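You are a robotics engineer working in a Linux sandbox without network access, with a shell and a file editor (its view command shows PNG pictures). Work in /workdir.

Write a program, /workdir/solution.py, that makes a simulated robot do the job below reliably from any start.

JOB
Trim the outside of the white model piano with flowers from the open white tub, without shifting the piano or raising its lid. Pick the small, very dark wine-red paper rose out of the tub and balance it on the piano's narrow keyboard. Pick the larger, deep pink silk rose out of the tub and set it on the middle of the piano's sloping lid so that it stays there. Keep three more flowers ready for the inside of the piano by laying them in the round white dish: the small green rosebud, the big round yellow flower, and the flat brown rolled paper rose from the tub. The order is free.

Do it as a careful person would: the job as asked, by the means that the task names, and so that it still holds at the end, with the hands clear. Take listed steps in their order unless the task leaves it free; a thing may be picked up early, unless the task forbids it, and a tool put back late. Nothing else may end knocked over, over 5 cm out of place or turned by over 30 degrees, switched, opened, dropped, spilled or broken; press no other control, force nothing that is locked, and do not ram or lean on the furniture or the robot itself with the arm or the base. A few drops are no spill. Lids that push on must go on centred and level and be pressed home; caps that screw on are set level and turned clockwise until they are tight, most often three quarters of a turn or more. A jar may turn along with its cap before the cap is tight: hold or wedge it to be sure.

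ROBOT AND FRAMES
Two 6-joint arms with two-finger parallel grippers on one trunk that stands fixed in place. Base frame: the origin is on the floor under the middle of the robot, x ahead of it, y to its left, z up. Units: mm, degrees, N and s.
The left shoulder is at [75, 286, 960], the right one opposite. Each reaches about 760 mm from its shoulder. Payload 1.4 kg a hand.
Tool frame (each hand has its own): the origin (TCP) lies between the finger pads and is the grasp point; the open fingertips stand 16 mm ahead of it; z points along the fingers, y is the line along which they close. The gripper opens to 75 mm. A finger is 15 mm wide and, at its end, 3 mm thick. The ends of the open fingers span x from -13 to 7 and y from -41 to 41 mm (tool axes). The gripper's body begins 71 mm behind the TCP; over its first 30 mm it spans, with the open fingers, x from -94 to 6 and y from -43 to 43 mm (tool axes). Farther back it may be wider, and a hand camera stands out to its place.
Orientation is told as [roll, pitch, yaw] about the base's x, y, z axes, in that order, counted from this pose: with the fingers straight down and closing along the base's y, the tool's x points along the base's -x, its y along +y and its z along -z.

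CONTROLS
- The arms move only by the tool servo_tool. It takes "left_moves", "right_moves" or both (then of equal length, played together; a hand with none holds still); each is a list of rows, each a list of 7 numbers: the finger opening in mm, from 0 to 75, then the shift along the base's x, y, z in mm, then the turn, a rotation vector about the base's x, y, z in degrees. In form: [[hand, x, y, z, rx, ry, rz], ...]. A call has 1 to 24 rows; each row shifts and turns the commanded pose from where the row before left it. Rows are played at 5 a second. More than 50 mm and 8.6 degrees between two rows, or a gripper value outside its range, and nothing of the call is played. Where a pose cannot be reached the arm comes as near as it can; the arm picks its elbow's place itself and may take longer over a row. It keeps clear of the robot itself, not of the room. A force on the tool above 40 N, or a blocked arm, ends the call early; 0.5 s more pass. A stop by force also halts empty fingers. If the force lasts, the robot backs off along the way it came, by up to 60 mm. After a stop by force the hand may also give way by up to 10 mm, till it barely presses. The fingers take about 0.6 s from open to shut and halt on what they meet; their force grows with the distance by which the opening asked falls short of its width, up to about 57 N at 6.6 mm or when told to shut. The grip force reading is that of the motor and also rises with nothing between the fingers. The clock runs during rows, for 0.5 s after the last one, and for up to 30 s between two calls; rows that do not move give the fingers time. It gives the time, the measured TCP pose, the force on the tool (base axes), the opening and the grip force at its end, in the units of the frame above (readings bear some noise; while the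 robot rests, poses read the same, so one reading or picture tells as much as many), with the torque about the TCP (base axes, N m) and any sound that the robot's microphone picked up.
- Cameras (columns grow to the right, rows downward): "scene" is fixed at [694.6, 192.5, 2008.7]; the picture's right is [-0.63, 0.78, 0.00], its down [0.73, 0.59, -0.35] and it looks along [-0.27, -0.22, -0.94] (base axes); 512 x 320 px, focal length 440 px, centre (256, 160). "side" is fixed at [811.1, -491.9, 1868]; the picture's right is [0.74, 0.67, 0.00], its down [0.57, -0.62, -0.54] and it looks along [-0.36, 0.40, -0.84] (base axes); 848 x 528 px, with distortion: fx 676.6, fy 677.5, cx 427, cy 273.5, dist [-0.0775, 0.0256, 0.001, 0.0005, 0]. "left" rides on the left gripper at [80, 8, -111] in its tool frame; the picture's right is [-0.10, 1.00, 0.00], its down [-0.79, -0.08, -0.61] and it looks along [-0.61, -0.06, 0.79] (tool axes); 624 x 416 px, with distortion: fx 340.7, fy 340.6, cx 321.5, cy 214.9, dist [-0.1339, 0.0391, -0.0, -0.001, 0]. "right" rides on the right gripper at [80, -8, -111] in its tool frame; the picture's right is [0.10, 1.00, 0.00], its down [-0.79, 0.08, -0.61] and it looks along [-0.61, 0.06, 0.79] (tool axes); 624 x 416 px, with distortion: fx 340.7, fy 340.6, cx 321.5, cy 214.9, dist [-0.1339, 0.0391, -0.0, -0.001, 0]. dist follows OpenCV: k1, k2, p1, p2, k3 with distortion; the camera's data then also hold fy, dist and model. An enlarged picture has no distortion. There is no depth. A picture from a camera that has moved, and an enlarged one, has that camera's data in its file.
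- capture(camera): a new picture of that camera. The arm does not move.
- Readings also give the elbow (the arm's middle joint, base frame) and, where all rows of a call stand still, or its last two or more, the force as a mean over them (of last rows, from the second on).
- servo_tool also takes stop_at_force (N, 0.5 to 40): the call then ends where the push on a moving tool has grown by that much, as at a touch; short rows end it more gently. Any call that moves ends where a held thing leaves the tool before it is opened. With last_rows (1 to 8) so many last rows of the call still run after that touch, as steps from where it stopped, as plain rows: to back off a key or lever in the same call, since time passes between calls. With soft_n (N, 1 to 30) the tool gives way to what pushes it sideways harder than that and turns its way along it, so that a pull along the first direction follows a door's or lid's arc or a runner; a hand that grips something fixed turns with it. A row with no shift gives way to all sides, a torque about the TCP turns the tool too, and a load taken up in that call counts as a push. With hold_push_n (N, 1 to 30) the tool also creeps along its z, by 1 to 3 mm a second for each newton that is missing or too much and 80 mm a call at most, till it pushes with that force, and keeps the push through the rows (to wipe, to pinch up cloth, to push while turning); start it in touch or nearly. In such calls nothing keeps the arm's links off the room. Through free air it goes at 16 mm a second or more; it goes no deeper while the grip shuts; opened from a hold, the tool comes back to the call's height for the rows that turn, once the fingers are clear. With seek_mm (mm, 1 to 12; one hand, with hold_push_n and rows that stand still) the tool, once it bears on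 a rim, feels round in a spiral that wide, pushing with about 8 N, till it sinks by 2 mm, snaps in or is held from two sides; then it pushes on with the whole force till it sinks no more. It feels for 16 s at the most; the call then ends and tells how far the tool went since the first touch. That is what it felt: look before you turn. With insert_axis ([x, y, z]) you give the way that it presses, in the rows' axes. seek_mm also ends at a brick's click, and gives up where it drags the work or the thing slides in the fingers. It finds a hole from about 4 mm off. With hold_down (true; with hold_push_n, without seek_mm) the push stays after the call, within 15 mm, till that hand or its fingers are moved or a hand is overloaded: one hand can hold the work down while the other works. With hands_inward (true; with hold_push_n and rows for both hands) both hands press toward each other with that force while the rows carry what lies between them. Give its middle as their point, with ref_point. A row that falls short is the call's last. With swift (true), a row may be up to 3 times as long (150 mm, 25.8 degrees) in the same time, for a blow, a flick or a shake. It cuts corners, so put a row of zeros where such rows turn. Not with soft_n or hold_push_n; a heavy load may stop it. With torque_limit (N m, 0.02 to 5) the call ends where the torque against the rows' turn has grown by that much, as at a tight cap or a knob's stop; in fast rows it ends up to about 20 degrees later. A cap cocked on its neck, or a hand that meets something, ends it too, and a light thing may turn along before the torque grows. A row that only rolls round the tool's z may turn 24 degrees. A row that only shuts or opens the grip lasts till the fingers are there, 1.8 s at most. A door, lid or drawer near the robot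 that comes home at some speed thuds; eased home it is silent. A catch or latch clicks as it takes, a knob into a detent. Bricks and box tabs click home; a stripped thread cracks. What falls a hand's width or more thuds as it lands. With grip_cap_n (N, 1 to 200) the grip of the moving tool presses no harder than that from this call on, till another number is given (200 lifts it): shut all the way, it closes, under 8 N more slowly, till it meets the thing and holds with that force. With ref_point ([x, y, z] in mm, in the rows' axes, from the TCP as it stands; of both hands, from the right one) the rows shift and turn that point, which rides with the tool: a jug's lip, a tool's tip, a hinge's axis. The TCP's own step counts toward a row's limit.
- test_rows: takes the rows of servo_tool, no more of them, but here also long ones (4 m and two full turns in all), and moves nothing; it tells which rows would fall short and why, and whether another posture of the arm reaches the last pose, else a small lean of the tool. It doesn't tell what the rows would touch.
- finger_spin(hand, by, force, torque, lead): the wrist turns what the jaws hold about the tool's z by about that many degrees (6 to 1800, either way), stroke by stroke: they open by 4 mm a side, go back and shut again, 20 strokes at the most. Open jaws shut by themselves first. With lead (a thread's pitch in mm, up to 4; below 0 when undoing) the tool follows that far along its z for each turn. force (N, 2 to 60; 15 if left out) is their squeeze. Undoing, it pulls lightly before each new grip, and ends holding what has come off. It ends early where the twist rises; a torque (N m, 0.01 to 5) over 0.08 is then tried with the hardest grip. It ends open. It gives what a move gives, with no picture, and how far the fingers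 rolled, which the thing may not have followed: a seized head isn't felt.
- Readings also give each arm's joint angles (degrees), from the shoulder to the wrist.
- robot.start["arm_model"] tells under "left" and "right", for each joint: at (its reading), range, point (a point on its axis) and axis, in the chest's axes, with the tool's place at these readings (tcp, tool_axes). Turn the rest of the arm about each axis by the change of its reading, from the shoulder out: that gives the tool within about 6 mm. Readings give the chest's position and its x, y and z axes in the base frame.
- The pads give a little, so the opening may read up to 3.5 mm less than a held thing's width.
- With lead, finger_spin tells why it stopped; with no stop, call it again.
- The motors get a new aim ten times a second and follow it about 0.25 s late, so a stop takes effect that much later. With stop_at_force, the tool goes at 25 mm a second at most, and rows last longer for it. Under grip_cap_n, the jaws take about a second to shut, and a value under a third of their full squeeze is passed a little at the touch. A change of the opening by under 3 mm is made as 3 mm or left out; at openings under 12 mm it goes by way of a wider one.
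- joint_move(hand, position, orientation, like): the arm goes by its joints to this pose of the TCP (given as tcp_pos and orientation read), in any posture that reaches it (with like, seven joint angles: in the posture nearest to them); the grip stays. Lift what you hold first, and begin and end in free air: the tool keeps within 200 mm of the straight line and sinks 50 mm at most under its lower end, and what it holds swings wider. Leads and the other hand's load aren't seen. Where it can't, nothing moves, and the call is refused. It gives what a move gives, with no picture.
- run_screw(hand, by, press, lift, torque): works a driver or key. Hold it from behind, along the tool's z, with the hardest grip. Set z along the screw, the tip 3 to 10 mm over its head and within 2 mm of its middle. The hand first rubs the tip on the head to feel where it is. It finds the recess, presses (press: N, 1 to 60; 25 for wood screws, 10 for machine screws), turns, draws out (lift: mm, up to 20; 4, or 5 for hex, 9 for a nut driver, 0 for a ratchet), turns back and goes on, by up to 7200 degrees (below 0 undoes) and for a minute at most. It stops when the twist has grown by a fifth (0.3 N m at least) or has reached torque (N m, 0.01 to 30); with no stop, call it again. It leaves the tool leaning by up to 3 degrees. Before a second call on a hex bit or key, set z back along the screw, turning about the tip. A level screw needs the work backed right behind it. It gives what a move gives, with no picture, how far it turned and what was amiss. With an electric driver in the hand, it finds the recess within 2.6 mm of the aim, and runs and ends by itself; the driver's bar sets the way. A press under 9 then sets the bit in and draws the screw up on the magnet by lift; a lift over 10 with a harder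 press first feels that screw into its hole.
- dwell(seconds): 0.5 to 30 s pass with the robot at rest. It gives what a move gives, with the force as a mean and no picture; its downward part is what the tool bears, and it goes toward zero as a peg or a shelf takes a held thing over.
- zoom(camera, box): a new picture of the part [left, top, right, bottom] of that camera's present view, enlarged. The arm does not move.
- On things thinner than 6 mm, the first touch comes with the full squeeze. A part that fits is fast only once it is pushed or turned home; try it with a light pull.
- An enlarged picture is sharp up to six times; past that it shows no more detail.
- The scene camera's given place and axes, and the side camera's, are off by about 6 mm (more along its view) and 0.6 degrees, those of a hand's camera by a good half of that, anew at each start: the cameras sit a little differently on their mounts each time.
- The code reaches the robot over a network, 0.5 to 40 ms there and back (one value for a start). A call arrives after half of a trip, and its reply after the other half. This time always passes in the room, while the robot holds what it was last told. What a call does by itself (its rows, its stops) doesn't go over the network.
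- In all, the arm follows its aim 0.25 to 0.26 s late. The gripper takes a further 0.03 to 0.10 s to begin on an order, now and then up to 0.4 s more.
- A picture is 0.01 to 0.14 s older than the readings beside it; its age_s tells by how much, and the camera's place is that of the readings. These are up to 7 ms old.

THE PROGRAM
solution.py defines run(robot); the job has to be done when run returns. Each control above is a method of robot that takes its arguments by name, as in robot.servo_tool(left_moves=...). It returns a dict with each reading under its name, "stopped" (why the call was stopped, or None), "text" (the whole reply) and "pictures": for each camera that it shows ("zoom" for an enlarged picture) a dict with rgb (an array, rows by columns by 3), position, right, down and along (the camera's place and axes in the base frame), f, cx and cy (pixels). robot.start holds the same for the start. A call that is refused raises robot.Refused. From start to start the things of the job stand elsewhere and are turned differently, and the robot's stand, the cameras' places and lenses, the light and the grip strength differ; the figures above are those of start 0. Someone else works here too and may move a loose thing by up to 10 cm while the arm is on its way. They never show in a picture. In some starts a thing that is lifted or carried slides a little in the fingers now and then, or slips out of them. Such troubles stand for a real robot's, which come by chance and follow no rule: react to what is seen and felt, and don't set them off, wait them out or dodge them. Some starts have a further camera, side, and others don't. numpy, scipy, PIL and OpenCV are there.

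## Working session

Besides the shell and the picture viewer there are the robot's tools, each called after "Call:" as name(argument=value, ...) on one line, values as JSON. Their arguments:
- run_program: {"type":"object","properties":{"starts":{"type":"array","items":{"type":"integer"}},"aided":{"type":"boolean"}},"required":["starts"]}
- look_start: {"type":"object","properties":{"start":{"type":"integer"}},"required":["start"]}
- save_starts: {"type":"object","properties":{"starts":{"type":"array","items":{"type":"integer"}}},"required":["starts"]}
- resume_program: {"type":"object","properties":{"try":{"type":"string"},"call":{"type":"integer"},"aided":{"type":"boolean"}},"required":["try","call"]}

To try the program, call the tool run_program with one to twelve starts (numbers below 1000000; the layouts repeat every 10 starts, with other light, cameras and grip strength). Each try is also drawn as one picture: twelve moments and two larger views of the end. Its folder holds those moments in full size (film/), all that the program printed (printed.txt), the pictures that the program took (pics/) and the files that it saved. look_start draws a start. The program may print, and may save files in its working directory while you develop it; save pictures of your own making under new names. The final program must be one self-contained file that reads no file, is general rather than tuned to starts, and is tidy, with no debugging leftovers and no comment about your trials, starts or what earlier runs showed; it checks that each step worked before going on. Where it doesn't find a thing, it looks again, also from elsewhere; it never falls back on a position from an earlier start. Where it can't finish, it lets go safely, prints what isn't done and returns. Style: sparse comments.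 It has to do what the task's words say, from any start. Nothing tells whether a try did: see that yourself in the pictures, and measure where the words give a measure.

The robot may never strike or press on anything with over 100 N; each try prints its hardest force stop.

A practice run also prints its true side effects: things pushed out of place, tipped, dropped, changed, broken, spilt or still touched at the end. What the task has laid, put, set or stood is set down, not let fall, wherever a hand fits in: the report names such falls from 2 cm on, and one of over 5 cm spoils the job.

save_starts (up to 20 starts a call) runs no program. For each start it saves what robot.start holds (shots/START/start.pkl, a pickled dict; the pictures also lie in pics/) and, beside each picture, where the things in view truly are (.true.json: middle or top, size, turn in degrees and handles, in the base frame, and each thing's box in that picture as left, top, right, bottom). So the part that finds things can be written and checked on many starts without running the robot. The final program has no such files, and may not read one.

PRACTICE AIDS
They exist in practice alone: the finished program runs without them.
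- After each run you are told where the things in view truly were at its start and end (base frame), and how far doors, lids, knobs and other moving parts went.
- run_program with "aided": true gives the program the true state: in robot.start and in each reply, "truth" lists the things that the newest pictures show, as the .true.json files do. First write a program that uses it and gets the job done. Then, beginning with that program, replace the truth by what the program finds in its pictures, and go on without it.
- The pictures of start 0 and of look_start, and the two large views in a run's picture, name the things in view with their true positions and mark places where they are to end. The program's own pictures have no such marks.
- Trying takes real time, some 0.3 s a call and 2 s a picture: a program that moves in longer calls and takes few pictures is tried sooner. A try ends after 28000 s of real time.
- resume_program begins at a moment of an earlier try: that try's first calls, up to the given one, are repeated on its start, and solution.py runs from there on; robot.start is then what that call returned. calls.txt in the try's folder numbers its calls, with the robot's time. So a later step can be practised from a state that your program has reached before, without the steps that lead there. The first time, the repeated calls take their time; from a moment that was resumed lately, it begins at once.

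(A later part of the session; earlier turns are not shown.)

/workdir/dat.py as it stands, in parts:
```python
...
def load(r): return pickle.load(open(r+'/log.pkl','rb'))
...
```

View /workdir/v/b.png

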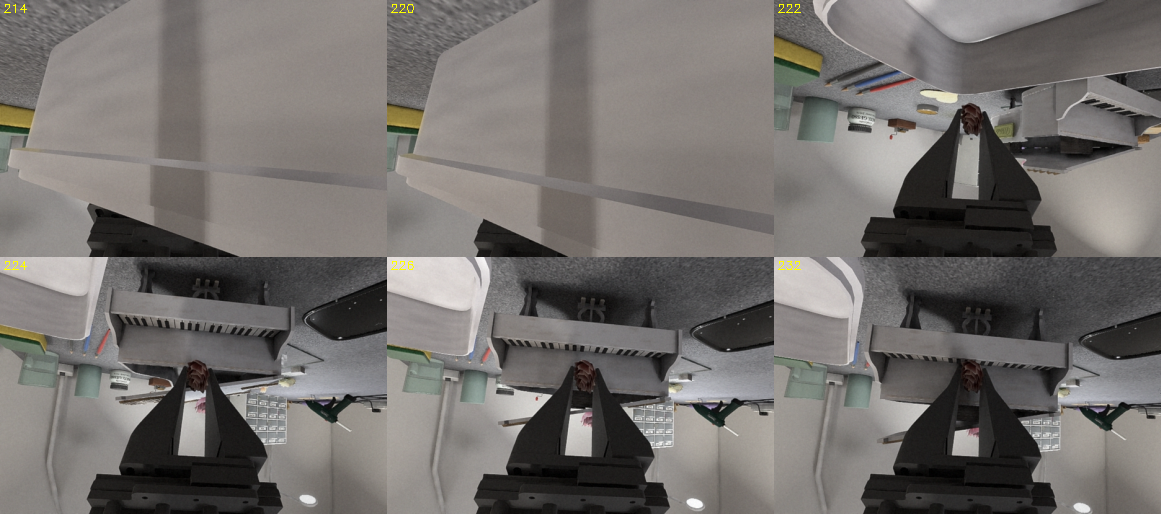

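View /workdir/v/a.png

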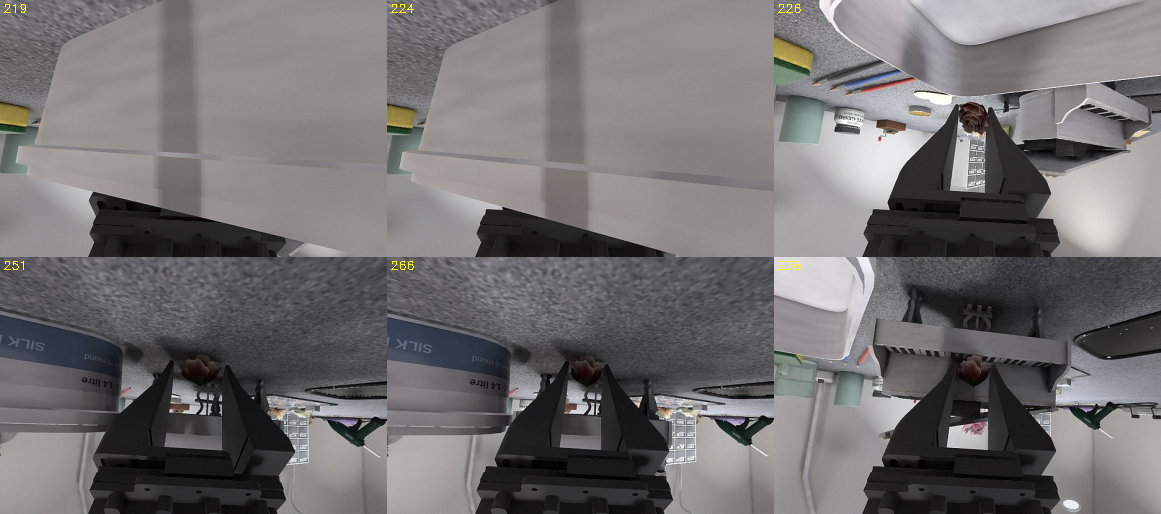

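```bash
cd /workdir && for r in runs/09[1-9]_* runs/10[0-8]_* runs/11[0-8]_*; do echo "== $r"; head -c 900 $r/printed.txt; echo; done
```

```text
== runs/091_start31
None stopped in row 1 (right hand): the held thing left the tool; the commanded pose is now the measured one
None stopped in row 1 (right hand): the held thing left the tool; the commanded pose is now the measured one
33c200>32.5 30>29.4 27>26.6:0.7(t2 0.9s) 24>24.1/24.3:0.4(t11 1.4s) 21>19.0/20.9:1.1(t20 0.8s) 33>32.9 [537, -74, 775] [27, 33, 23]
None stopped in row 1 (right hand): the held thing left the tool; the commanded pose is now the measured one
29>28.9 26>25.8:0.1(t19 0.7s) 23>21.5:1.6(t20 1.4s) 33>33.4 [537, -74, 775] [27, 33, 23]
23c3>23.2/23.6:0.5(t20 1.1s) 33>33.4 [537, -74, 775] [27, 33, 23]
23c3>22.8/23.4:0.7(t20 1.2s) 33>33.2 [537, -74, 775] [27, 33, 23]
23c1>21.7/23.4:0.6(t20 1.1s) 0>19.6:2.3(t20 1.1s) 0>19.6:2.0(t20 0.8s) 33>32.5 [537, -74, 775] [27, 33, 23]
26c1>26.4:0.0(t19 0.9s) 23>22.6:0.6(t20 1.2s) 0>16.3/15.6:4.9(t20 1.6s) 33>32.7 [537, -74, 775] [27, 33, 23]
Non
== runs/092_start117
[582.7, -28.0, 781.9] [1.0, -44.9, 56.4] 42.7
[2.1s 26.6:0.7 [584, -25, 775] y-90 t0] [1.1s 26.6:0.6 [584, -25, 775] y-90 t0] [1.2s 26.6:0.7 [584, -25, 775] y-90 t1] [1.1s 26.6:0.7 [584, -25, 775] y-90 t1] [1.1s 26.6:0.7 [584, -25, 775] y-90 t1] [1.2s 26.6:0.0 [584, -25, 775] y-90 t1]

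== runs/093_start117
[582.1, -27.4, 780.5] [1.0, -44.9, 56.5] 22.8
Traceback (most recent call last):
  File "/workdir/ex12.py", line 10, in run
    w=[x for x in r['truth'] if 'wine' in x['name']][0]
      ~~~~~~~~~~~~~~~~~~~~~~~~~~~~~~~~~~~~~~~~~~~~~~^^^
IndexError: list index out of range

== runs/094_start117
[582.9, -28.0, 781.9] [1.0, -44.9, 56.4] 42.7
[2.7s 26.6:0.7 unseen] [1.1s 26.6:0.8 unseen] [1.1s 26.6:0.7 unseen]

== runs/095_start117
[582.9, -28.0, 781.9] [1.0, -44.9, 56.4] 42.7 [-0.5, 0.1, 1.8]
  z unseen [([530.0, -52.0, 789.0], -91.0)]
Traceback (most recent call last):
  File "/workdir/ex13.py", line 21, in run
    t=r['clock']
      ~^^^^^^^^^
KeyError: 'clock'

== runs/096_start117
[582.9, -28.0, 781.9] [1.0, -44.9, 56.4] 42.7 [-0.5, 0.1, 1.8]
[0.7s 38.5:0.0 [582.4, -27.5, 781.4] [0.7, 0.4, 1.2] unseen]
[2.5s 25.9:1.1 [582.1, -27.6, 780.9] [-0.3, -0.6, 1.5] unseen]
[1.1s 25.9:0.5 [582.1, -27.6, 780.9] [-0.6, -0.4, 1.4] unseen]
[1.0s 42.0:0.1 [582.1, -27.7, 780.8] [-1.3, -0.8, 1.2] unseen]
[0.7s 42.0:0.0 [573.2, -31.7, 785.6] [0.1, -0.2, -4.2] unseen]
  z [584, -25, 775] y-90 t0 [([530.0, -52.0, 789.0], -91.0)]

== runs/097_start117
[582.9, -28.0, 781.9] [1.0, -44.9, 56.4] 42.7 [-0.5, 0.1, 1.8]
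[2.1s 26.6:0.7 [582.3, -27.7, 780.4] [-1.6, -0.4, 2.2] unseen]
[1.1s 26.6:0.8 [582.3, -27.7, 780.4] [-1.9, -0.8, 2.2] unseen]
[1.1s 26.6:0.7 [582.3, -27.7, 780.4] [-1.7, -0.2, 1.1] unseen]
[1.0s 26.6:0.7 [582.3, -27.7, 780.4] [-2.3, -0.8, 2.6] unseen]
[0.7s 41.6:0.0 [582.3, -27.7, 780.3] [-1.1, -0.4, 1.5] unseen]
[2.7s 24.5:2.1 [582.2, -27.7, 780.1] [-0.1, -0.6, 2.2] unseen]
[1.0s 24.5:1.6 [582.3, -27.7, 780.1] [-0.4, -0.7, 1.9] unseen]
[1.0s 24.5:1.5 [582.3, -27.7, 780.1] [-0.8, -0.4, 1.5] unseen]
[0.9s 42.3:0.0 [582.3, -27.7, 780.1] [-1.0, -0.5, 0.5] unseen]
[2.4s 24.1:2.3 [582.3, -27.7, 780.0] [-1.6, 0.7, 1.7] unseen!]
[1.0s 24.1:1.8 [582.5, -27.7, 780.3] [-0.9, -0.6, -0.2] unseen]
[1.1s 24.1:1.9 [582.5, -27.7, 780.3] [0.2, 0.6, 0.4] unseen]
[0.9s 42.0:0.2 [582.5, -27.8, 780.3] [0.0, 0.4, 0.8] unseen]
[1.9s 27.3:0.7 [582.5
== runs/098_start117
[582.9, -28.0, 781.9] [1.0, -44.9, 56.4] 42.7 [-0.5, 0.1, 1.8]
[2.6s 21.7:5.6 unseenstopped in row 3 (right hand): the held thing left the tool; the commanded pose is now the measured one]
[1.0s 23.4:0.6 unseen]
[1.2s 18.9:2.5 unseen]
[1.0s 18.9:3.2 unseen]
[0.9s 41.6:0.1 unseen]
[2.1s 22.4:1.2 unseenstopped in row 3 (right hand): the held thing left the tool; the commanded pose is now the measured one]
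[1.0s 22.4:2.3 unseen]
[1.2s 22.4:1.6 unseen]
[1.0s 22.4:1.4 unseen]
[0.9s 41.3:0.1 unseen]
[2.2s 20.3:2.9 unseenstopped in row 3 (right hand): the held thing left the tool; the commanded pose is now the measured one]
[1.0s 23.4:0.4 unseen]
[1.6s 16.1:15.6 unseen]
[1.0s 16.4:5.3 unseen]
[1.0s 43.4:0.0 unseen]
[2.1s 25.5:0.0 unseen]
[1.0s 25.5:0.2 unseen]
[1.4s 21.3:1.1 unseen]
[1.0s 21.3:0.6 unseen]
[0.9s 41.6:0.0 unseen]
[0.7s 41.6:0.0 unseen]
[1.0s 41.6:0.0 unseen]
  z [586, -23, 775] y
== runs/099_start117
29 28.7 0.4  -> 20.6 17.8 d 10.9 t 1.6 F 5.2 4.3   
33 33.2 0.0  -> 21.3 20.6 d 12.6 t 2.0 F 5.6 2.6   
29 29.0 0.0  -> 22.4 22.4 d 6.6 t 1.6 F 1.7 1.1   
33 33.2 0.0  -> 23.4 23.4 d 9.8 t 1.8 F 0.4 0.8   
29 29.0 0.2  -> 19.6 16.1 d 12.9 t 1.9 F 13.4 5.5   
33 33.2 0.1  -> 17.1 15.7 d 17.5 t 2.2 F 11.2 4.8   
29 29.0 0.0  -> 18.2 18.5 d 10.5 t 2.0 F 1.5 2.4   
33 32.5 0.0  -> 21.0 17.8 d 14.7 t 2.7 F 0.3 2.5   
29 29.0 0.0  -> 18.5 18.5 d 10.5 t 1.9 F 1.7 2.0   
33 33.2 0.0  -> 21.7 21.7 d 11.5 t 1.9 F 0.7 1.0   

== runs/100_start30
29 28.8 0.0 [585, -74, 775] y-93 t2 -> 26.0 26.0 d 2.8 t 1.3 F 1.1 0.8 [585, -74, 775] y-93 t2  
33 32.9 0.1 [585, -74, 775] y-93 t0 -> 26.0 26.0 d 6.9 t 1.5 F 0.9 0.6 [585, -74, 775] y-93 t2  
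29 29.0 0.0 [585, -74, 775] y-93 t0 -> 25.1 25.1 d 3.9 t 1.3 F 0.6 1.0 [586, -74, 775] y-93 t2  
33 33.1 0.1 [585, -74, 775] y-93 t0 -> 22.1 22.1 d 11.0 t 2.0 F 3.1 3.0 [586, -74, 775] y-94 t2  
29 29.2 0.1 [586, -74, 775] y-93 t0 -> 25.3 25.3 d 3.9 t 1.3 F 1.3 1.2 [586, -74, 775] y-93 t2  
33 33.4 0.1 [586, -74, 775] y-93 t0 -> 22.1 21.9 d 11.5 t 2.0 F 4.5 3.2 [587, -74, 775] y-94 t3  
29 28.8 0.0 [587, -74, 775] y-93 t0 -> 23.7 23.7 d 5.1 t 1.4 F 1.6 1.4 [587, -74, 775] y-94 t3  
33 32.7 0.1 [587, -74, 775] y-94 t0 -> 25.8 25.8 d 6.9 t 1.5 F 0.9 0.8 [587, -74, 775] y-94 t2  
29 28.8 0.1 [587, -74, 775] y-93 t0 -> 24.6 24.6 d 4.2 t 1.4 F 1.3 1.3 [587, -74, 775] y-93 t1  
33 33.1 0.0 [587, -73, 77
== runs/101_start117
26.6 0.7 [582.3, -27.7, 780.4]
26.6 0.8 [582.3, -27.7, 780.4]
2.1 0.0 [576.5, -30.2, 818.8] stopped in row 6 (right hand): the held thing left the tool; the commanded pose is now the measured one

== runs/102_start31
25.8 0.9 [529.5, -76.3, 788.4]
25.8 1.0 [529.5, -76.3, 788.3]
9.1 0.2 [524.4, -78.5, 825.7] stopped in row 6 (right hand): the held thing left the tool; the commanded pose is now the measured one

== runs/103_start117
open 42.7 0.1 [582.8, -28.0, 781.7] []
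shut 23.1 2.1 [581.8, -28.0, 780.7] []
go 23.1 2.2 [581.2, -28.8, 837.4] []

== runs/104_start117
31 30.4 0.0  -> 22.8 22.8 d 7.6 t 1.9 F 3.3 3.1   
31 31.1 0.0  -> 22.4 22.4 d 8.7 t 1.9 F 2.8 3.1   
31 30.8 0.0  -> 22.8 23.1 d 7.7 t 1.8 F 2.7 2.4   
31 31.1 0.0  -> 23.4 23.4 d 7.7 t 1.8 F 2.3 2.4   
31 30.8 0.1  -> 25.9 25.5 d 5.3 t 1.8 F 2.6 1.0   
31 31.5 0.1  -> 22.8 22.8 d 8.7 t 1.9 F 4.1 2.3   
31 30.8 0.1  -> 25.9 26.2 d 4.6 t 2.1 F 0.8 1.1   
31 31.1 0.0  -> 20.6 19.9 d 11.2 t 1.9 F 6.6 5.0   

== runs/105_start30
31 30.8 0.0  -> 25.1 25.1 d 5.7 t 1.5 F 0.8 0.8   
31 30.8 0.1  -> 24.2 24.4 d 6.4 t 1.3 F 2.2 1.2   
31 31.3 0.0  -> 23.7 23.7 d 7.6 t 1.3 F 1.4 2.2   
31 31.1 0.1  -> 24.4 24.4 d 6.7 t 1.3 F 1.7 1.9   
31 31.3 0.0  -> 24.6 24.6 d 6.7 t 1.3 F 0.7 1.2   
31 30.6 0.1  -> 21.9 21.9 d 8.7 t 1.8 F 2.8 3.2   
31 31.5 0.1  -> 23.7 23.7 d 7.8 t 1.4 F 1.8 2.0   
31 31.1 0.1  -> 21.6 20.0 d 11.1 t 1.8 F 13.8 5.5   

== runs/106_start31
31 30.6 0.0 [535, -75, 775] y-92 t0 -> 23.4 23.2 d 7.4 t 1.9 F 3.2 2.8 [536, -75, 775] y-91 t2  
31 31.4 0.0 [536, -75, 775] y-91 t0 -> 23.9 23.9 d 7.5 t 1.8 F 2.8 2.0 [536, -75, 775] y-91 t1  
31 30.8 0.1 [536, -74, 775] y-92 t0 -> 22.8 22.4 d 8.4 t 1.8 F 5.0 3.5 [536, -74, 775] y-91 t2  
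31 30.6 0.1 [536, -73, 775] y-92 t0 -> 26.8 26.8 d 3.8 t 1.1 F 0.8 0.8 [536, -73, 775] y-91 t1  
31 30.8 0.2 [536, -73, 775] y-92 t0 -> 23.6 23.4 d 7.4 t 1.8 F 3.4 2.5 [536, -73, 775] y-91 t2  
31 31.4 0.1 [536, -72, 775] y-91 t0 -> 26.8 26.8 d 4.6 t 1.9 F 0.7 0.7 [536, -72, 775] y-91 t0  
31 30.8 0.1 [536, -72, 775] y-91 t0 -> 23.0 23.2 d 7.6 t 1.8 F 2.8 2.7 [537, -72, 775] y-92 t1  
31 30.8 0.2 [536, -72, 775] y-92 t0 -> 22.0 20.9 d 9.9 t 1.9 F 9.4 4.4 [537, -72, 775] y-90 t6  

== runs/107_start117
42.7 26.6:0.8 26.6:0.7 26.6:0.7  | 26.6:0.7 26.6:0.5 26.6:0.5 
41.6 24.8:1.5 24.8:1.4 24.8:1.5  | 24.8:0.8 24.8:1.5 24.8:1.3 
43.8 24.1:1.8 24.1:1.7 24.1:1.6  | 24.1:1.3 24.1:1.5 24.1:1.7 
40.9 24.1:2.0 24.1:1.4 24.1:1.6  | 24.1:2.2 24.1:1.8 24.1:1.5 
43.4 27.3:0.7 19.9:4.4! 19.9:4.5  | 
42.0 27.3:0.3 27.3:0.9 27.3:0.8  | 27.3:1.0 27.3:0.7 27.3:0.7 
44.1 21.0:4.8 20.6:3.4! 20.6:4.1  | 
40.6 22.8:1.7 22.8:1.9 22.8:2.3  | 22.8:2.0 22.8:1.8 22.8:2.1 
43.4 24.8:0.8 24.8:1.3 24.8:2.3  | 24.8:1.9 24.8:1.5 24.8:1.6 
41.6 24.8:1.6 24.8:1.0 24.8:1.0  | 24.8:1.4 24.8:1.9 24.8:1.6 

== runs/108_start31
44.5 25.8:1.3 25.8:0.7 25.8:1.1 t2 | 25.8:1.0 25.8:0.7 25.8:0.7 t2
41.8 26.0:1.0 26.0:1.2 26.0:0.5 t1 | 26.0:0.4 26.0:0.5 26.0:0.6 t1
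43.9 22.6:14.4 20.7:5.4! 20.7:5.3 t2 | t2
40.9 24.3:2.1 24.3:1.7 24.3:1.5 t0 | 24.3:1.5 24.3:1.7 24.3:1.4 t0
43.3 23.0:2.6 23.0:2.7 23.0:3.2 t1 | 23.0:2.8 23.0:2.9 23.0:2.0 t1
41.8 23.2:2.6 23.2:2.1 23.2:2.3 t2 | 23.2:2.1 23.2:2.3 23.2:2.4 t2
44.1 26.0:1.0 26.0:0.9 26.0:1.0 t1 | 26.0:0.6 26.0:0.5 26.0:0.6 t1
41.4 25.6:0.9 25.6:0.9 25.6:0.4 t1 | 25.6:1.0 25.6:1.5 25.6:1.0 t1
42.8 22.2:2.2 22.2:2.6 22.2:2.2 t5 | 22.2:2.7 22.2:2.2 22.2:2.0 t5
41.4 25.8:0.8 25.8:1.4 25.8:0.8 t0 | 25.8:1.0 25.8:1.4 25.8:0.9 t0

== runs/110_start228
[1.3s 31.9:0.1 [585, -132, 775] y-88 t0] [1.0s 31.9:0.1 [585, -132, 775] y-88 t0] [1.2s 28.7:0.2 [585, -132, 775] y-88 t0] [1.0s 28.7:0.1 [585, -132, 775] y-88 t0] [1.3s 25.8:0.1 [585, -131, 775] y-86 t0] [1.0s 25.8:0.1 [585, -131, 775] y-86 t0] [1.0s 25.8:0.5 [585, -131, 775] y-86 t1] [0.7s 21.2:1.8 [585, -131, 775] y-86 t1] [1.0s 21.2:1.6 [585, -131, 775] y-86 t1] [1.0s 21.2:1.9 [585, -131, 775] y-86 t1] [1.5s 35.1:0.1 [585, -131, 775] y-86 t0] 
== runs/111_start228

== runs/112_start117

== runs/113_start228
39.7 1.7000000000000455 310.6 24.1 0.2 ('', 0.022) ('', 0.047) 19.4 3.7 None
38.0 2.099999999999966 317.2 20.9 4.0 ('', 0.033) ('', 0.035) 20.6 2.7 None

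== runs/114_start228
36>35.7 23>22.9!:1.0 | 36>36.0 22>20.6!:1.9 | 36>35.7 22>22.0!:1.3 | 36>36.5 21>20.6!/20.9:0.2 | 36>35.7 21>20.9:0.3 | 36>35.7 20>19.7!:0.6 | 36>36.5 20>19.7!:0.1 | 36>36.0 19>17.4!:1.2 | 36>35.7 19>18.8!:0.8 | 36>35.7 22>21.8:0.1 | 36>36.2 18>17.4!:1.2 | 36>35.7 18>18.0!:0.8 | 36>35.7 22>21.8:0.0 | 36>36.0 17>15.4!:2.5 | 36>36.2 22>22.3:0.0 | 36>36.0 16>13.9!/15.4:2.3 | 36>36.5 22>22.6:0.1 | 
== runs/115_start228
45.8 1.3000000000000114 310.2 30.7 0.1 ('', 0.033) ('', 0.038) 20.0 2.4 None
44.4 0.6999999999999886 316.5 34.5 0.1 ('', 0.026) ('', 0.02) 21.8 1.7 None
41.5 1.3000000000000114 323.6 25.8 0.8 ('', 0.049) ('', 0.034) 18.6 4.7 None

== runs/116_start228
strength 41.05
23.2:1.0 19.7:2.6 22.0:1.2 21.8:1.4 22.0:1.5 21.8:1.3 23.2:0.9 19.7:2.9 20.0:2.9 16.8:4.0 15.1:4.0 15.1:4.5 BROKEN 10

== runs/117_start117
strength 35.35
26.6:0.8 25.9:0.8 26.2:0.7 24.5:1.1 26.2:1.1 25.2:1.2 22.4:3.4 25.9:0.8 25.9:1.2 22.8:2.8 23.4:2.5 24.5:1.9 24.5:1.7 24.1:1.3 23.8:2.1 24.8:1.7 25.9:0.6 26.9:0.9 25.2:1.5 24.8:1.8 27.3:0.8 24.5:1.4 24.8:1.1 26.2:0.7 24.5:1.5 23.8:2.1 22.4:2.2 23.1:0.8 23.8:0.5 0.0:32.2 
== runs/118_start31
strength 37.3
23.0:2.5 22.6:3.0 22.6:2.9 25.8:0.8 24.1:1.8 25.8:0.8 22.6:3.2 23.6:2.1 23.8:2.0 24.1:1.9 23.2:2.6 24.3:1.6 26.4:0.9 23.0:2.7 22.4:2.9 23.4:2.4 24.3:1.5 21.9:4.1 26.4:0.7 23.6:2.2 24.3:1.7 26.4:0.7 25.8:1.0 24.3:1.9 24.5:1.4 26.0:0.9 24.3:1.7 23.0:2.9 26.2:0.9 25.1:1.7 
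```

```bash
cd /workdir && for f in ex10.py ex16.py ex17.py ex18.py; do echo "== $f"; cat $f; done; cat runs/091_start31/printed.txt | cut -c1-260 | grep -v "^None" | head -40
```

```text
== ex10.py
import numpy as np
def run(robot):
    V=eval(open('/workdir/variants.txt').read());h=V['hand'];o=[robot.start[h+'_opening']];last=[None]
    def mv(ops,**k):
        r=robot.servo_tool(**{h+'_moves':[[float(x)]+[0.]*6 for x in ops]},**k);o[0]=r[h+'_opening'];last[0]=r
        if r.get('heard') or r['stopped']: print(r.get('heard'),r['stopped'])
        return r[h+'_gripper_force']
    out=[]
    for cap in V['caps']:
        F=[]
        for _ in range(9):
            b=o[0];f=mv([0,0,0],grip_cap_n=cap);F=F+[f] if abs(o[0]-b)<0.6 else []
            if len(F)==3: break
        w=[x for x in last[0]['truth'] if V['name'] in x['name']]
        out.append(f"{cap}>{o[0]}:{np.mean(F):.1f}"+(f"(t{w[0]['tilt']},z{w[0]['centre'][2]:.0f})" if w else ''))
        a=round(o[0]);mv([a+3,a+6][:V.get('n',2)])
    print(' '.join(out))
== ex16.py
import numpy as np,time
def run(robot):
    V=eval(open('/workdir/variants.txt').read());h=V['hand']
    def mv(rows,cap=None): return robot.servo_tool(**{h+'_moves':[[float(x)]+[0.]*6 for x in rows]},**({'grip_cap_n':cap} if cap else {}))
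    def wine(r):
        w=[x for x in r['truth'] if 'wine' in x['name']]
        return f"t{w[0]['tilt']}" if w else ''
    def s(r): return f"{r[h+'_opening']}:{r[h+'_gripper_force']}{'!' if r['stopped'] else ''}"
    for st in V['starts']:
        a=mv([st],200);b=[mv([V['floor']]*3,V['cap']) for _ in range(3)];c=[]
        if b[-1][h+'_opening']>V['floor']+0.7: c=[mv([0]*3,V['cap']) for _ in range(3)]
        print(a[h+'_opening'],*map(s,b),wine(b[-1]),'|',*map(s,c),wine((b+c)[-1]))
        op=(b+c)[-1][h+'_opening'];mv(range(round(op)+3,36,3))
== ex17.py
import numpy as np,time,pickle
def run(robot):
    V=eval(open('/workdir/variants.txt').read());h=V['hand'];S=[]
    def mv(rows,cap=None,e=0.): return robot.servo_tool(**{h+'_moves':[[float(x),0,0,0,0,0,0] for x in rows],**({'left_moves':[[53.,0,0,e,0,0,0]]*len(rows)} if e else {})},**({'grip_cap_n':cap} if cap else {}))
    for st,to,cap,n in V['runs']:
        a=mv([st],200);r=mv([to],cap,3.);seq=[]
        for i in range(n):
            c=robot.capture(camera=h);p=c['pictures'][h]
            seq.append((c['taken'],p.get('age_s'),p['rgb'][150:230,230:420].copy()));time.sleep(V['dt'])
        e=robot.dwell(seconds=0.5);print(a[h+'_opening'],r['clock']-a['clock'],r['clock'],r[h+'_opening'],r[h+'_gripper_force'],seq[0][:2],seq[-1][:2],e[h+'_opening'],e[h+'_gripper_force'],r['stopped'])
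        S.append((a[h+'_opening'],r['clock'],e[h+'_opening'],seq))
        mv(range(round(e[h+'_opening'])+3,34,3))
    pickle.dump(S,open('poll.pkl','wb'))
== ex18.py
import numpy as np,time
def run(robot):
    V=eval(open('/workdir/variants.txt').read());h=V['hand']
    def mv(rows,cap=None): return robot.servo_tool(**{h+'_moves':[[float(x)]+[0.]*6 for x in rows]},**({'grip_cap_n':cap} if cap else {}))
    for seq in V['seqs']:
        out=[]
        for op,cap in seq:
            r=mv([op],cap);o=r[h+'_opening'];s=f"{op}{'c' if cap<100 else ''}>{o}{'!' if r['stopped'] else ''}"
            if op<27:
                R=[robot.dwell(seconds=0.5) for _ in range(3)];r=R[-1]
                s+=(f"/{r[h+'_opening']}" if r[h+'_opening']!=o else '')+f":{np.mean([x[h+'_gripper_force'] for x in R]):.1f}"
            out.append(s)
        print(*out,end=' | ')
        o=round(r[h+'_opening']);mv(range(o+3,33,3))
33c200>32.5 30>29.4 27>26.6:0.7(t2 0.9s) 24>24.1/24.3:0.4(t11 1.4s) 21>19.0/20.9:1.1(t20 0.8s) 33>32.9 [537, -74, 775] [27, 33, 23]
29>28.9 26>25.8:0.1(t19 0.7s) 23>21.5:1.6(t20 1.4s) 33>33.4 [537, -74, 775] [27, 33, 23]
23c3>23.2/23.6:0.5(t20 1.1s) 33>33.4 [537, -74, 775] [27, 33, 23]
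23c3>22.8/23.4:0.7(t20 1.2s) 33>33.2 [537, -74, 775] [27, 33, 23]
23c1>21.7/23.4:0.6(t20 1.1s) 0>19.6:2.3(t20 1.1s) 0>19.6:2.0(t20 0.8s) 33>32.5 [537, -74, 775] [27, 33, 23]
26c1>26.4:0.0(t19 0.9s) 23>22.6:0.6(t20 1.2s) 0>16.3/15.6:4.9(t20 1.6s) 33>32.7 [537, -74, 775] [27, 33, 23]
26c2.5>26.6:0.0(t20 1.0s) 23>23.6:0.0(t20 0.7s) 20>19.8:0.6(t20 1.0s) 33>32.7 [537, -74, 775] [27, 33, 23]
26c2.5>25.6:0.0(t20 0.9s) 23>21.7:0.1(t20 0.7s) 0>15.0/15.4:5.5(t20 1.5s) 33>33.2 [537, -74, 775] [27, 33, 23]
```

```bash
cd /workdir && cat pollv.py; ls -la runs/115_start228 runs/113_start228; cat runs/115_start228/solution.py | head -5; cat runs/115_start228/calls.txt | sed -n '205,235p' | tr '\n' ';'
```

```text
import pickle,sys,glob,numpy as np,cv2
np.set_printoptions(linewidth=250)
r=sorted(glob.glob(f'runs/{sys.argv[1]}*'))[0]
S=pickle.load(open(r+'/poll.pkl','rb'))
for a,t,e,seq in S:
    out=[]
    for _,age,im in seq:
        g=im[30:42].astype(float).mean((0,2));th=(g[175:189].mean()+g.min())/2
        k=185
        while g[k]>th:k-=1
        out.append(k+(th-g[k])/(g[k+1]-g[k]))
    out=np.array(out);print(a,e,np.round(e+(out-out[-3:].mean())*0.87,1))
runs/113_start228:
total 4152
drwxr-xr-x   4 agent agent    4096 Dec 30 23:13 .
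drwxr-xr-x 185 agent agent    4096 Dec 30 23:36 ..
-rw-r--r--   1 agent agent    6222 Jan  1  1970 calls.txt
drwxr-xr-x   2 agent agent    4096 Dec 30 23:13 film
-rw-r--r--   1 agent agent  926531 Jan  1  1970 film.png
drwxr-xr-x   2 agent agent    4096 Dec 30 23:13 pics
-rw-r--r--   1 agent agent 3287306 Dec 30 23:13 poll.pkl
-rw-r--r--   1 agent agent     153 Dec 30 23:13 printed.txt
-rw-r--r--   1 agent agent      63 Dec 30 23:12 solution.py

runs/115_start228:
total 10448
drwxr-xr-x   4 agent agent    4096 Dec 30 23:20 .
drwxr-xr-x 185 agent agent    4096 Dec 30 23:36 ..
-rw-r--r--   1 agent agent    9069 Jan  1  1970 calls.txt
drwxr-xr-x   2 agent agent    4096 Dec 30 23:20 film
-rw-r--r--   1 agent agent 1055838 Jan  1  1970 film.png
drwxr-xr-x   2 agent agent   20480 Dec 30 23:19 pics
-rw-r--r--   1 agent agent 9587661 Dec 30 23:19 poll.pkl
-rw-r--r--   1 agent agent     230 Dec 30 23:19 printed.txt
-rw-r--r--   1 agent agent      63 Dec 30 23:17 solution.py
import sys; sys.path.insert(0,'/workdir')
from ex17 import run
205 269.5 s zoom;206 269.5 s zoom;207 269.6 s zoom;208 269.6 s zoom;209 269.7 s zoom;210 269.7 s zoom;211 269.8 s zoom;212 276.8 s test_rows;213 277.7 s servo_tool;214 283.1 s servo_tool;215 284.0 s servo_tool;216 284.0 s zoom;217 289.5 s servo_tool;218 290.6 s servo_tool;219 290.6 s capture;220 290.6 s zoom;221 290.6 s zoom;222 290.7 s zoom;223 290.8 s zoom;224 290.8 s zoom;225 290.9 s zoom;226 290.9 s zoom;227 291.0 s zoom;228 296.2 s test_rows;229 296.9 s servo_tool;230 302.2 s servo_tool;231 302.3 s zoom;232 303.8 s servo_tool;233 303.8 s zoom;234 305.5 s servo_tool;235 305.5 s zoom;
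```

```bash
cd /workdir && python pollv.py 115_start228; python pollv.py 113_start228; python - <<'E'
import pickle
S=pickle.load(open('/workdir/runs/115_start228/poll.pkl','rb'))
print([ (a,t,e,len(seq),[x[1] for x in seq[:8]]) for a,t,e,seq in S])
E
sed -n '245,260p' runs/115_start228/calls.txt | tr '\n' ';'
```

```text
45.8 20.0 [30.9 30.9 30.8 28.2 28.  27.9 28.  28.  28.  25.7 25.7 25.6 25.5 25.4 25.2 25.1 25.  25.  25.  25.  25.  24.9 25.  25.  25.  24.9 24.9 24.9 24.9 24.8 24.9 24.5 23.4 23.5 23.  22.5 22.3 23.1 23.1 23.  23.2 22.2 22.2 21.2 21.  20.7 20.4 20.3 20.1
 20.1 20.  20.  20.  20.  20.  19.9 19.9 19.9 19.9 20.  20.  20.  20.  19.9 20.  20.  19.9 20.  20.  20. ]
44.4 21.8 [34.6 34.6 34.6 34.6 32.4 31.6 31.6 31.6 31.6 31.6 29.3 28.6 28.6 28.6 28.6 28.5 26.  25.9 25.9 25.9 25.9 25.8 25.8 25.8 25.8 25.7 25.7 25.7 25.7 25.6 25.3 24.7 23.9 23.4 23.1 22.8 22.8 22.4 22.1 22.1 22.1 22.  22.  21.9 21.9 21.9 21.8 21.9 21.9
 21.9 21.9 21.8 21.9 21.8 21.8 21.8 21.8 21.8 21.8 21.8 21.8 21.8 21.8 21.8 21.8 21.8 21.8 21.8 21.8 21.8]
41.5 18.6 [26.1 26.1 26.  26.  26.  25.8 25.2 24.7 24.4 24.2 23.9 23.8 23.5 23.4 23.4 23.4 23.3 23.3 23.3 23.3 23.3 23.2 23.2 23.2 23.2 22.7 22.2 21.5 20.8 20.5 20.3 21.4 21.4 21.1 20.6 20.2 19.8 19.5 19.2 19.2 19.2 18.9 18.9 18.8 18.7 18.7 18.7 18.6 18.6
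 18.6 18.6 18.7 18.6 18.6 18.6 18.6 18.7 18.6 18.6 18.6 18.6 18.6 18.6 18.6 18.6 18.6 18.6 18.6 18.6 18.7]
39.7 19.4 [24.2 24.2 24.2 24.2 24.2 24.2 24.1 24.2 24.2 24.2 23.8 22.7 22.1 21.7 21.5 21.4 22.2 22.3 21.8 21.3 20.9 20.6 20.3 20.  19.9 19.7 19.5 19.5 19.4 19.4 19.4 19.4 19.4 19.4 19.4 19.4]
38.0 20.6 [21.  20.9 20.8 20.7 20.7 20.6 20.6 20.6 20.6 20.6 20.6 20.6 20.6 20.6 20.6 20.6 20.6 20.6 20.6 20.6 20.6 20.6 20.7 20.6 20.6 20.6 20.6 20.6 20.6 20.7 20.6 20.6 20.6 20.6 20.6 20.6]
[(45.8, 310.2, 20.0, 70, [0.033, 0.03, 0.036, 0.033, 0.03, 0.026, 0.033, 0.039]), (44.4, 316.5, 21.8, 70, [0.026, 0.033, 0.039, 0.036, 0.042, 0.039, 0.045, 0.042]), (41.5, 323.6, 18.6, 70, [0.049, 0.046, 0.019, 0.025, 0.022, 0.019, 0.025, 0.032])]
245 310.3 s capture;246 310.3 s capture;247 310.3 s capture;248 310.4 s capture;249 310.4 s capture;250 310.4 s capture;251 310.5 s capture;252 310.5 s capture;253 310.5 s capture;254 310.6 s capture;255 310.6 s capture;256 310.6 s capture;257 310.7 s capture;258 310.7 s capture;259 310.7 s capture;260 310.8 s capture;
```

```bash
cd /workdir && cat > ex20.py <<'E'
import numpy as np,time
def run(robot):
    V=eval(open('/workdir/variants.txt').read());h=V['hand']
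    def mv(rows,cap=None,e=0.): return robot.servo_tool(**{h+'_moves':[[float(x),0,0,e,0,0,0] for x in rows]},**({'grip_cap_n':cap} if cap else {}))
    t=0
    for name,cap,e,seq in V['seqs']:
        out=[];t=mv([60],200)['clock']
        for op in seq:
            e=-e
            r=mv(op if isinstance(op,list) else [op],cap,e);d=robot.dwell(seconds=0.6);o,p=r[h+'_opening'],d[h+'_opening']
            out.append(f"{op}>{o}"+(f"/{p}" if abs(p-o)>0.3 else '')+f"({r['clock']-t:.1f})");t=d['clock']
        print(name,*out)
E
cat > variants.txt <<'E'
dict(hand='left',seqs=[
('plain3',200,0,[45,42,39,36,33,30,27,24,21,18,21,24,27,24,27,24,27,24,27,24,27,24]),
('plain3.3',200,0,[45,41.7,38.4,35.1,31.8,28.5,25.2,21.9,18.6,21.9,25.2,21.9,25.2,21.9,25.2,21.9]),
('plain4',200,0,[45,41,37,33,29,25,21,17,21,25,21,25,21,25,21]),
('plain2',200,0,[45,43,41,39,37,35,33,31,29,27,25,23]),
('plain1',200,0,[45,44,43,42,41,40,39,38,37,36,35,34]),
('plain6',200,0,[45,39,33,27,21,27,21,27,21,27,21]),
('cap3',1,0,[45,42,39,36,33,30,27,24,21,18,21,24,27,24,27,24,27,24]),
('cap3.3',1,0,[45,41.7,38.4,35.1,31.8,28.5,25.2,21.9,18.6,21.9,25.2,21.9]),
('mov3',200,0.3,[45,42,39,36,33,30,27,24,21,18,21,24,27,24,27,24]),
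])
E
cat > solution.py <<'E'
import sys; sys.path.insert(0,'/workdir')
from ex20 import run
E
```

```text
(no output)
```

Call:
resume_program(try="119_start124", call=214, aided=true)

```text
start 124: the program ran to its end; ended at 617 s after 277 calls; force stops 0; side effects: tub is still touched; picture: runs/120_start124/film.png
truly, at the start (base frame, mm): wine-red paper rose middle [584.0, -74.0, 775.0], turned -90.0 degrees; piano keyboard top [483.0, 47.0, 821.0], turned -60.0 degrees; pink silk rose middle [510.0, -100.0, 778.0], turned -90.0 degrees; piano lid top top [592.0, 135.0, 873.0], turned -60.0 degrees; green rosebud middle [384.0, 1.0, 773.0], turned -168.0 degrees; trinket dish middle [359.0, -110.0, 772.0], turned 179.0 degrees; yellow ranunculus middle [387.0, 122.0, 775.0], turned 103.0 degrees; rolled paper rose middle [584.0, -127.0, 771.0], turned -90.0 degrees; tall support block middle [520.0, 68.0, 853.0], turned -60.0 degrees; black tub lid middle [380.0, 260.0, 762.0], turned -90.0 degrees; piano lid middle [564.0, 113.0, 873.0], turned to 11.9 degrees (shut 12.0, open 96.0); model piano middle [570.0, 100.0, 808.0], turned -60.0 degrees; flower tub middle [530.0, -100.0, 789.0], turned -90.0 degrees; tall support block middle [625.0, 129.0, 853.0], turned -60.0 degrees; glass mixing mat middle [613.0, 318.0, 762.0], turned -90.0 degrees
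truly, at the end (base frame, mm): wine-red paper rose middle [586.0, -74.0, 775.0], turned -90.0 degrees; piano keyboard top [483.0, 47.0, 821.0], turned -60.0 degrees; pink silk rose middle [585.0, 136.0, 887.0], turned -73.0 degrees; piano lid top top [592.0, 135.0, 873.0], turned -60.0 degrees; green rosebud middle [338.0, -103.0, 781.0], turned 133.0 degrees; trinket dish middle [360.0, -109.0, 772.0], turned 176.0 degrees; yellow ranunculus middle [375.0, -101.0, 783.0], turned 130.0 degrees; rolled paper rose middle [357.0, -130.0, 776.0], turned -5.0 degrees; flower tub middle [532.0, -100.0, 789.0], turned -90.0 degrees; tall support block middle [520.0, 68.0, 853.0], turned -60.0 degrees; model piano middle [570.0, 100.0, 808.0], turned -60.0 degrees; piano lid middle [564.0, 113.0, 873.0], turned to 11.9 degrees (shut 12.0, open 96.0); tall support block middle [625.0, 129.0, 853.0], turned -60.0 degrees; large wooden heart middle [759.0, 90.0, 761.0], turned -85.0 degrees; art brush middle [820.0, -56.0, 765.0], turned 0.0 degrees; art brush middle [820.0, -28.0, 765.0], turned 0.0 degrees
truly, parts that move: piano lid turns from 12 (shut) to 96 (open) degrees: 11.9 at the start, 11.9 to 11.9 on the way, 11.9 at the end
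plain3 45>44.9(0.9) 42>41.8(1.2) 39>38.9(1.2) 36>36.0(1.2) 33>32.8(1.2) 30>29.9(1.2) 27>27.0(1.2) 24>23.8(1.2) 21>20.9(1.2) 18>18.0(1.2) 21>20.9(1.2) 24>23.8(1.3) 27>27.0(1.2) 24>23.8(1.2) 27>27.0(1.2) 24>23.8(1.2) 27>27.0(1.2) 24>23.8(1.2) 27>27.0(1.2) 24>23.8(1.2) 27>27.0(1.2) 24>23.8(1.2)
plain3.3 45>44.9(1.0) 41.7>41.8(1.3) 38.4>38.9(1.3) 35.1>34.8(1.3) 31.8>31.9(1.3) 28.5>29.0(1.3) 25.2>24.9(1.3) 21.9>22.0(1.3) 18.6>18.8(1.3) 21.9>22.0(1.3) 25.2>24.9(1.3) 21.9>22.0(1.3) 25.2>24.9(1.3) 21.9>22.0(0.8) 25.2>24.9(0.8) 21.9>22.0(1.3)
plain4 45>44.9(1.0) 41>40.9(0.8) 37>36.8(1.3) 33>32.8(0.8) 29>29.0(1.3) 25>24.9(0.8) 21>20.9(1.3) 17>16.8(1.3) 21>20.9(0.8) 25>24.9(0.9) 21>20.9(1.3) 25>24.9(0.9) 21>20.9(1.2) 25>24.9(0.9) 21>20.9(1.2)
plain2 45>44.9(1.0) 43>41.8(1.3) 41>41.8(0.8) 39>38.9(1.3) 37>36.0(1.3) 35>36.0(0.8) 33>32.8(1.2) 31>29.9(1.3) 29>29.9(0.7) 27>27.0(1.2) 25>23.8(1.2) 23>23.8(0.7)
plain1 45>44.9(1.0) 44>44.9(0.8) 43>41.8(1.3) 42>41.8(0.7) 41>41.8(0.7) 40>38.9(1.2) 39>38.9(0.7) 38>38.9(0.7) 37>36.0(0.7) 36>36.0(0.7) 35>36.0(0.8) 34>32.8(0.8)
plain6 45>44.9(0.9) 39>38.9(0.7) 33>32.8(0.7) 27>27.0(1.0) 21>20.9(1.0) 27>27.0(1.0) 21>20.9(1.0) 27>27.0(1.0) 21>20.9(0.9) 27>27.0(0.9) 21>20.9(0.9)
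cap3 45>43.8(1.6) 42>40.0(1.3) 39>38.9(1.3) 36>36.0(1.3) 33>31.9(1.3) 30>27.8(1.3) 27>27.8/24.6(1.4) 24>23.8(1.3) 21>19.7(1.3) 18>16.8(0.7) 21>20.6(0.9) 24>23.8(1.2) 27>26.7(1.2) 24>22.6(1.2) 27>26.7(0.9) 24>22.6(1.2) 27>26.7(0.9) 24>22.6(0.7)
cap3.3 45>44.7(1.5) 41.7>41.8(1.3) 38.4>38.6(1.3) 35.1>35.7(1.2) 31.8>32.8/29.6(1.2) 28.5>28.7(1.2) 25.2>24.6(1.3) 21.9>20.6(1.3) 18.6>16.8(1.2) 21.9>21.8(0.7) 25.2>24.6(1.2) 21.9>20.6(1.2)
mov3 45>44.7(1.0) 42>41.8(1.3) 39>38.6(1.3) 36>35.7(0.8) 33>32.8(1.3) 30>29.6(1.3) 27>26.7(1.3) 24>23.8(1.3) 21>20.6(1.3) 18>17.7(0.8) 21>20.6(1.3) 24>23.8(1.3) 27>26.7(1.3) 24>23.8(1.3) 27>26.7(0.7) 24>23.8(1.2)
```

```bash
cd /workdir && cat > ex21.py <<'E'
import numpy as np,time
import ex20
def run(robot):
    h='right'
    def mv(rows,cap=None,e=0.): return robot.servo_tool(**{h+'_moves':[[float(x),0,0,e,0,0,0] for x in rows]},**({'grip_cap_n':cap} if cap else {}))
    def tr(r): return [(x['name'][:4],x['centre'],x['yaw'],x.get('tilt')) for x in r['truth'] if 'wine' in x['name'] or 'flower tub' in x['name']]
    r=robot.dwell(seconds=0.5);print(r[h+'_tcp_pos'],r[h+'_orientation'],r[h+'_opening'],tr(r));t=r['clock']
    for i in range(5):
        r=mv([0]*3,1.0);print(round(r['clock']-t,1),r[h+'_opening'],r[h+'_gripper_force'],r['stopped'],tr(r));t=r['clock']
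    mv([42],200)
    ex20.run(robot)
E
cat > variants.txt <<'E'
dict(hand='left',seqs=[
('cap7',7,0,[45,42,39,36,33,30,27,24,21,24,27,24,27,23,27,22]),
('cap8',8,0,[45,42,39,36,33,30,27,24,21,24,27,24,27,23,27,22]),
('cap12',12,0,[45,42,39,36,33,30,27,24,21,24,27,24,27,23,27,22]),
('cap20',20,0,[45,42,39,36,33,30,27,24,21,24,27,24,27,23,27,22]),
('cap1',1,0,[45,27,24,30,24,30,25,30,26,30,27,30,28,31,28,32,26,33,26,34,26,35,26,36,26]),
('cap1mov',1,0.3,[45,42,39,36,33,30,27,24,21,24,27,24,27,23,27,22]),
])
E
sed -i 's/ex20/ex21/' solution.py
```

```text
(no output)
```

Call:
resume_program(try="119_start124", call=214, aided=true)

```text
start 124: the program ran to its end; ended at 558 s after 223 calls; force stops 0; side effects: tub is still touched; picture: runs/121_start124/film.png
truly, at the start (base frame, mm): wine-red paper rose middle [584.0, -74.0, 775.0], turned -90.0 degrees; piano keyboard top [483.0, 47.0, 821.0], turned -60.0 degrees; pink silk rose middle [510.0, -100.0, 778.0], turned -90.0 degrees; piano lid top top [592.0, 135.0, 873.0], turned -60.0 degrees; green rosebud middle [384.0, 1.0, 773.0], turned -168.0 degrees; trinket dish middle [359.0, -110.0, 772.0], turned 179.0 degrees; yellow ranunculus middle [387.0, 122.0, 775.0], turned 103.0 degrees; rolled paper rose middle [584.0, -127.0, 771.0], turned -90.0 degrees; tall support block middle [520.0, 68.0, 853.0], turned -60.0 degrees; black tub lid middle [380.0, 260.0, 762.0], turned -90.0 degrees; piano lid middle [564.0, 113.0, 873.0], turned to 11.9 degrees (shut 12.0, open 96.0); model piano middle [570.0, 100.0, 808.0], turned -60.0 degrees; flower tub middle [530.0, -100.0, 789.0], turned -90.0 degrees; tall support block middle [625.0, 129.0, 853.0], turned -60.0 degrees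; glass mixing mat middle [613.0, 318.0, 762.0], turned -90.0 degrees
truly, at the end (base frame, mm): piano keyboard top [483.0, 47.0, 821.0], turned -60.0 degrees; pink silk rose middle [585.0, 136.0, 887.0], turned -73.0 degrees; piano lid top top [592.0, 135.0, 873.0], turned -60.0 degrees; green rosebud middle [338.0, -103.0, 781.0], turned 133.0 degrees; trinket dish middle [360.0, -109.0, 772.0], turned 176.0 degrees; yellow ranunculus middle [375.0, -101.0, 783.0], turned 130.0 degrees; rolled paper rose middle [357.0, -130.0, 776.0], turned -5.0 degrees; flower tub middle [531.0, -100.0, 789.0], turned -90.0 degrees; model piano middle [570.0, 100.0, 808.0], turned -60.0 degrees; piano lid middle [564.0, 113.0, 873.0], turned to 11.9 degrees (shut 12.0, open 96.0); tall support block middle [625.0, 129.0, 853.0], turned -60.0 degrees; large wooden heart middle [759.0, 90.0, 761.0], turned -85.0 degrees; art brush middle [820.0, -56.0, 765.0], turned 0.0 degrees; art brush middle [820.0, -28.0, 765.0], turned 0.0 degrees; art brush middle [820.0, 0.0, 765.0], turned 0.0 degrees; sponge middle [850.0, -135.0, 776.0]
truly, parts that move: piano lid turns from 12 (shut) to 96 (open) degrees: 11.9 at the start, 11.9 to 11.9 on the way, 11.9 at the end
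[583.2, -67.6, 790.5] [-7.4, -46.2, 61.7] 43.2 [('flow', [530.0, -100.0, 789.0], -90.0, 0)]
2.6 22.9 2.2 None [('flow', [530.0, -100.0, 789.0], -90.0, 0)]
1.2 22.9 2.6 None [('flow', [530.0, -100.0, 789.0], -90.0, 0)]
1.1 22.9 2.8 None [('flow', [530.0, -100.0, 789.0], -90.0, 0)]
1.2 22.9 2.5 None [('flow', [530.0, -100.0, 789.0], -90.0, 0)]
1.1 22.9 2.6 None [('flow', [530.0, -100.0, 789.0], -90.0, 0)]
cap7 45>43.8(1.6) 42>42.9(1.3) 39>38.9(0.8) 36>34.8(0.8) 33>33.9(1.3) 30>29.9(1.3) 27>25.8(1.3) 24>22.9(1.3) 21>22.0(1.3) 24>24.9(1.3) 27>27.8(0.8) 24>23.8(1.3) 27>27.0(1.3) 23>22.9(1.3) 27>27.0(1.0) 22>20.9(0.9)
cap8 45>43.8(2.1) 42>40.9(1.3) 39>37.7(0.8) 36>34.8(1.3) 33>31.9(1.3) 30>28.7(1.3) 27>25.8(1.3) 24>22.9(1.3) 21>19.7(0.8) 24>23.8(1.0) 27>26.7(1.3) 24>22.9(1.3) 27>26.7(0.9) 23>22.9(1.3) 27>26.7(0.9) 22>22.9(0.9)
cap12 45>44.7(1.4) 42>41.8(0.8) 39>38.9(1.3) 36>35.7(1.3) 33>32.8(1.3) 30>29.9(1.3) 27>26.7(1.3) 24>23.8(0.7) 21>20.9(1.3) 24>23.8(1.3) 27>26.7(1.2) 24>23.8(1.3) 27>26.7(1.2) 23>23.8(1.3) 27>26.7(1.3) 22>20.9(1.5)
cap20 45>44.7(1.6) 42>41.8(1.3) 39>38.9(0.8) 36>35.7(0.8) 33>32.8(1.3) 30>29.9(1.3) 27>26.7(1.3) 24>23.8(1.3) 21>20.9(1.3) 24>23.8(1.3) 27>26.7(1.3) 24>23.8(1.3) 27>26.7(1.3) 23>22.9(1.3) 27>26.7(1.0) 22>20.9(1.5)
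cap1 45>44.7(1.4) 27>26.7(1.6) 24>22.9(1.3) 30>29.9(1.0) 24>22.9(1.0) 30>29.9(1.0) 25>22.9/25.8(0.9) 30>30.2(0.9) 26>24.1/27.3(0.9) 30>29.9(0.9) 27>26.1(0.7) 30>29.9(0.8) 28>26.1(1.3) 31>31.0(0.8) 28>27.0(0.8) 32>31.9(0.8) 26>24.9(1.0) 33>33.1(0.9) 26>26.1(0.9) 34>33.9(0.9) 26>24.1(0.9) 35>35.1(0.7) 26>24.9(1.2) 36>36.0(1.0) 26>24.1(1.0)
cap1mov 45>44.9(1.5) 42>40.9(0.7) 39>38.0(0.8) 36>34.5/33.9(1.3) 33>33.1(1.3) 30>29.0(1.3) 27>24.9/27.8(0.8) 24>21.8/24.9(0.8) 21>18.8/21.8(0.8) 24>24.1(1.2) 27>27.3(1.3) 24>23.2(1.3) 27>27.3(1.3) 23>23.2(1.0) 27>27.3(1.2) 22>20.3/22.9(0.9)
```

```bash
cd /workdir && for r in 118_start31 117_start117 116_start228 105_start30; do echo $r; grep -n zoom runs/$r/calls.txt | tail -1; wc -l < runs/$r/calls.txt; n=$(grep -n zoom runs/$r/calls.txt | tail -1 | cut -d: -f1); sed -n "$((n-1)),$((n+5))p" runs/$r/calls.txt | tr '\n' ';'; echo; done
```

```text
118_start31
208:208 277.3 s zoom
406
207 277.2 s zoom;208 277.3 s zoom;209 278.9 s servo_tool;210 279.8 s servo_tool;211 280.7 s servo_tool;212 281.8 s dwell;213 282.8 s servo_tool;
117_start117
221:221 294.7 s zoom
426
220 294.7 s servo_tool;221 294.7 s zoom;222 296.2 s servo_tool;223 297.1 s servo_tool;224 298.1 s servo_tool;225 299.2 s dwell;226 299.9 s servo_tool;
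116_start228
239:239 308.0 s zoom
325
238 308.0 s servo_tool;239 308.0 s zoom;240 309.6 s servo_tool;241 310.5 s servo_tool;242 311.4 s servo_tool;243 312.4 s dwell;244 313.2 s servo_tool;
105_start30
237:237 297.7 s zoom
285
236 297.7 s zoom;237 297.7 s zoom;238 299.3 s servo_tool;239 300.8 s servo_tool;240 301.9 s servo_tool;241 303.0 s servo_tool;242 304.2 s servo_tool;
```

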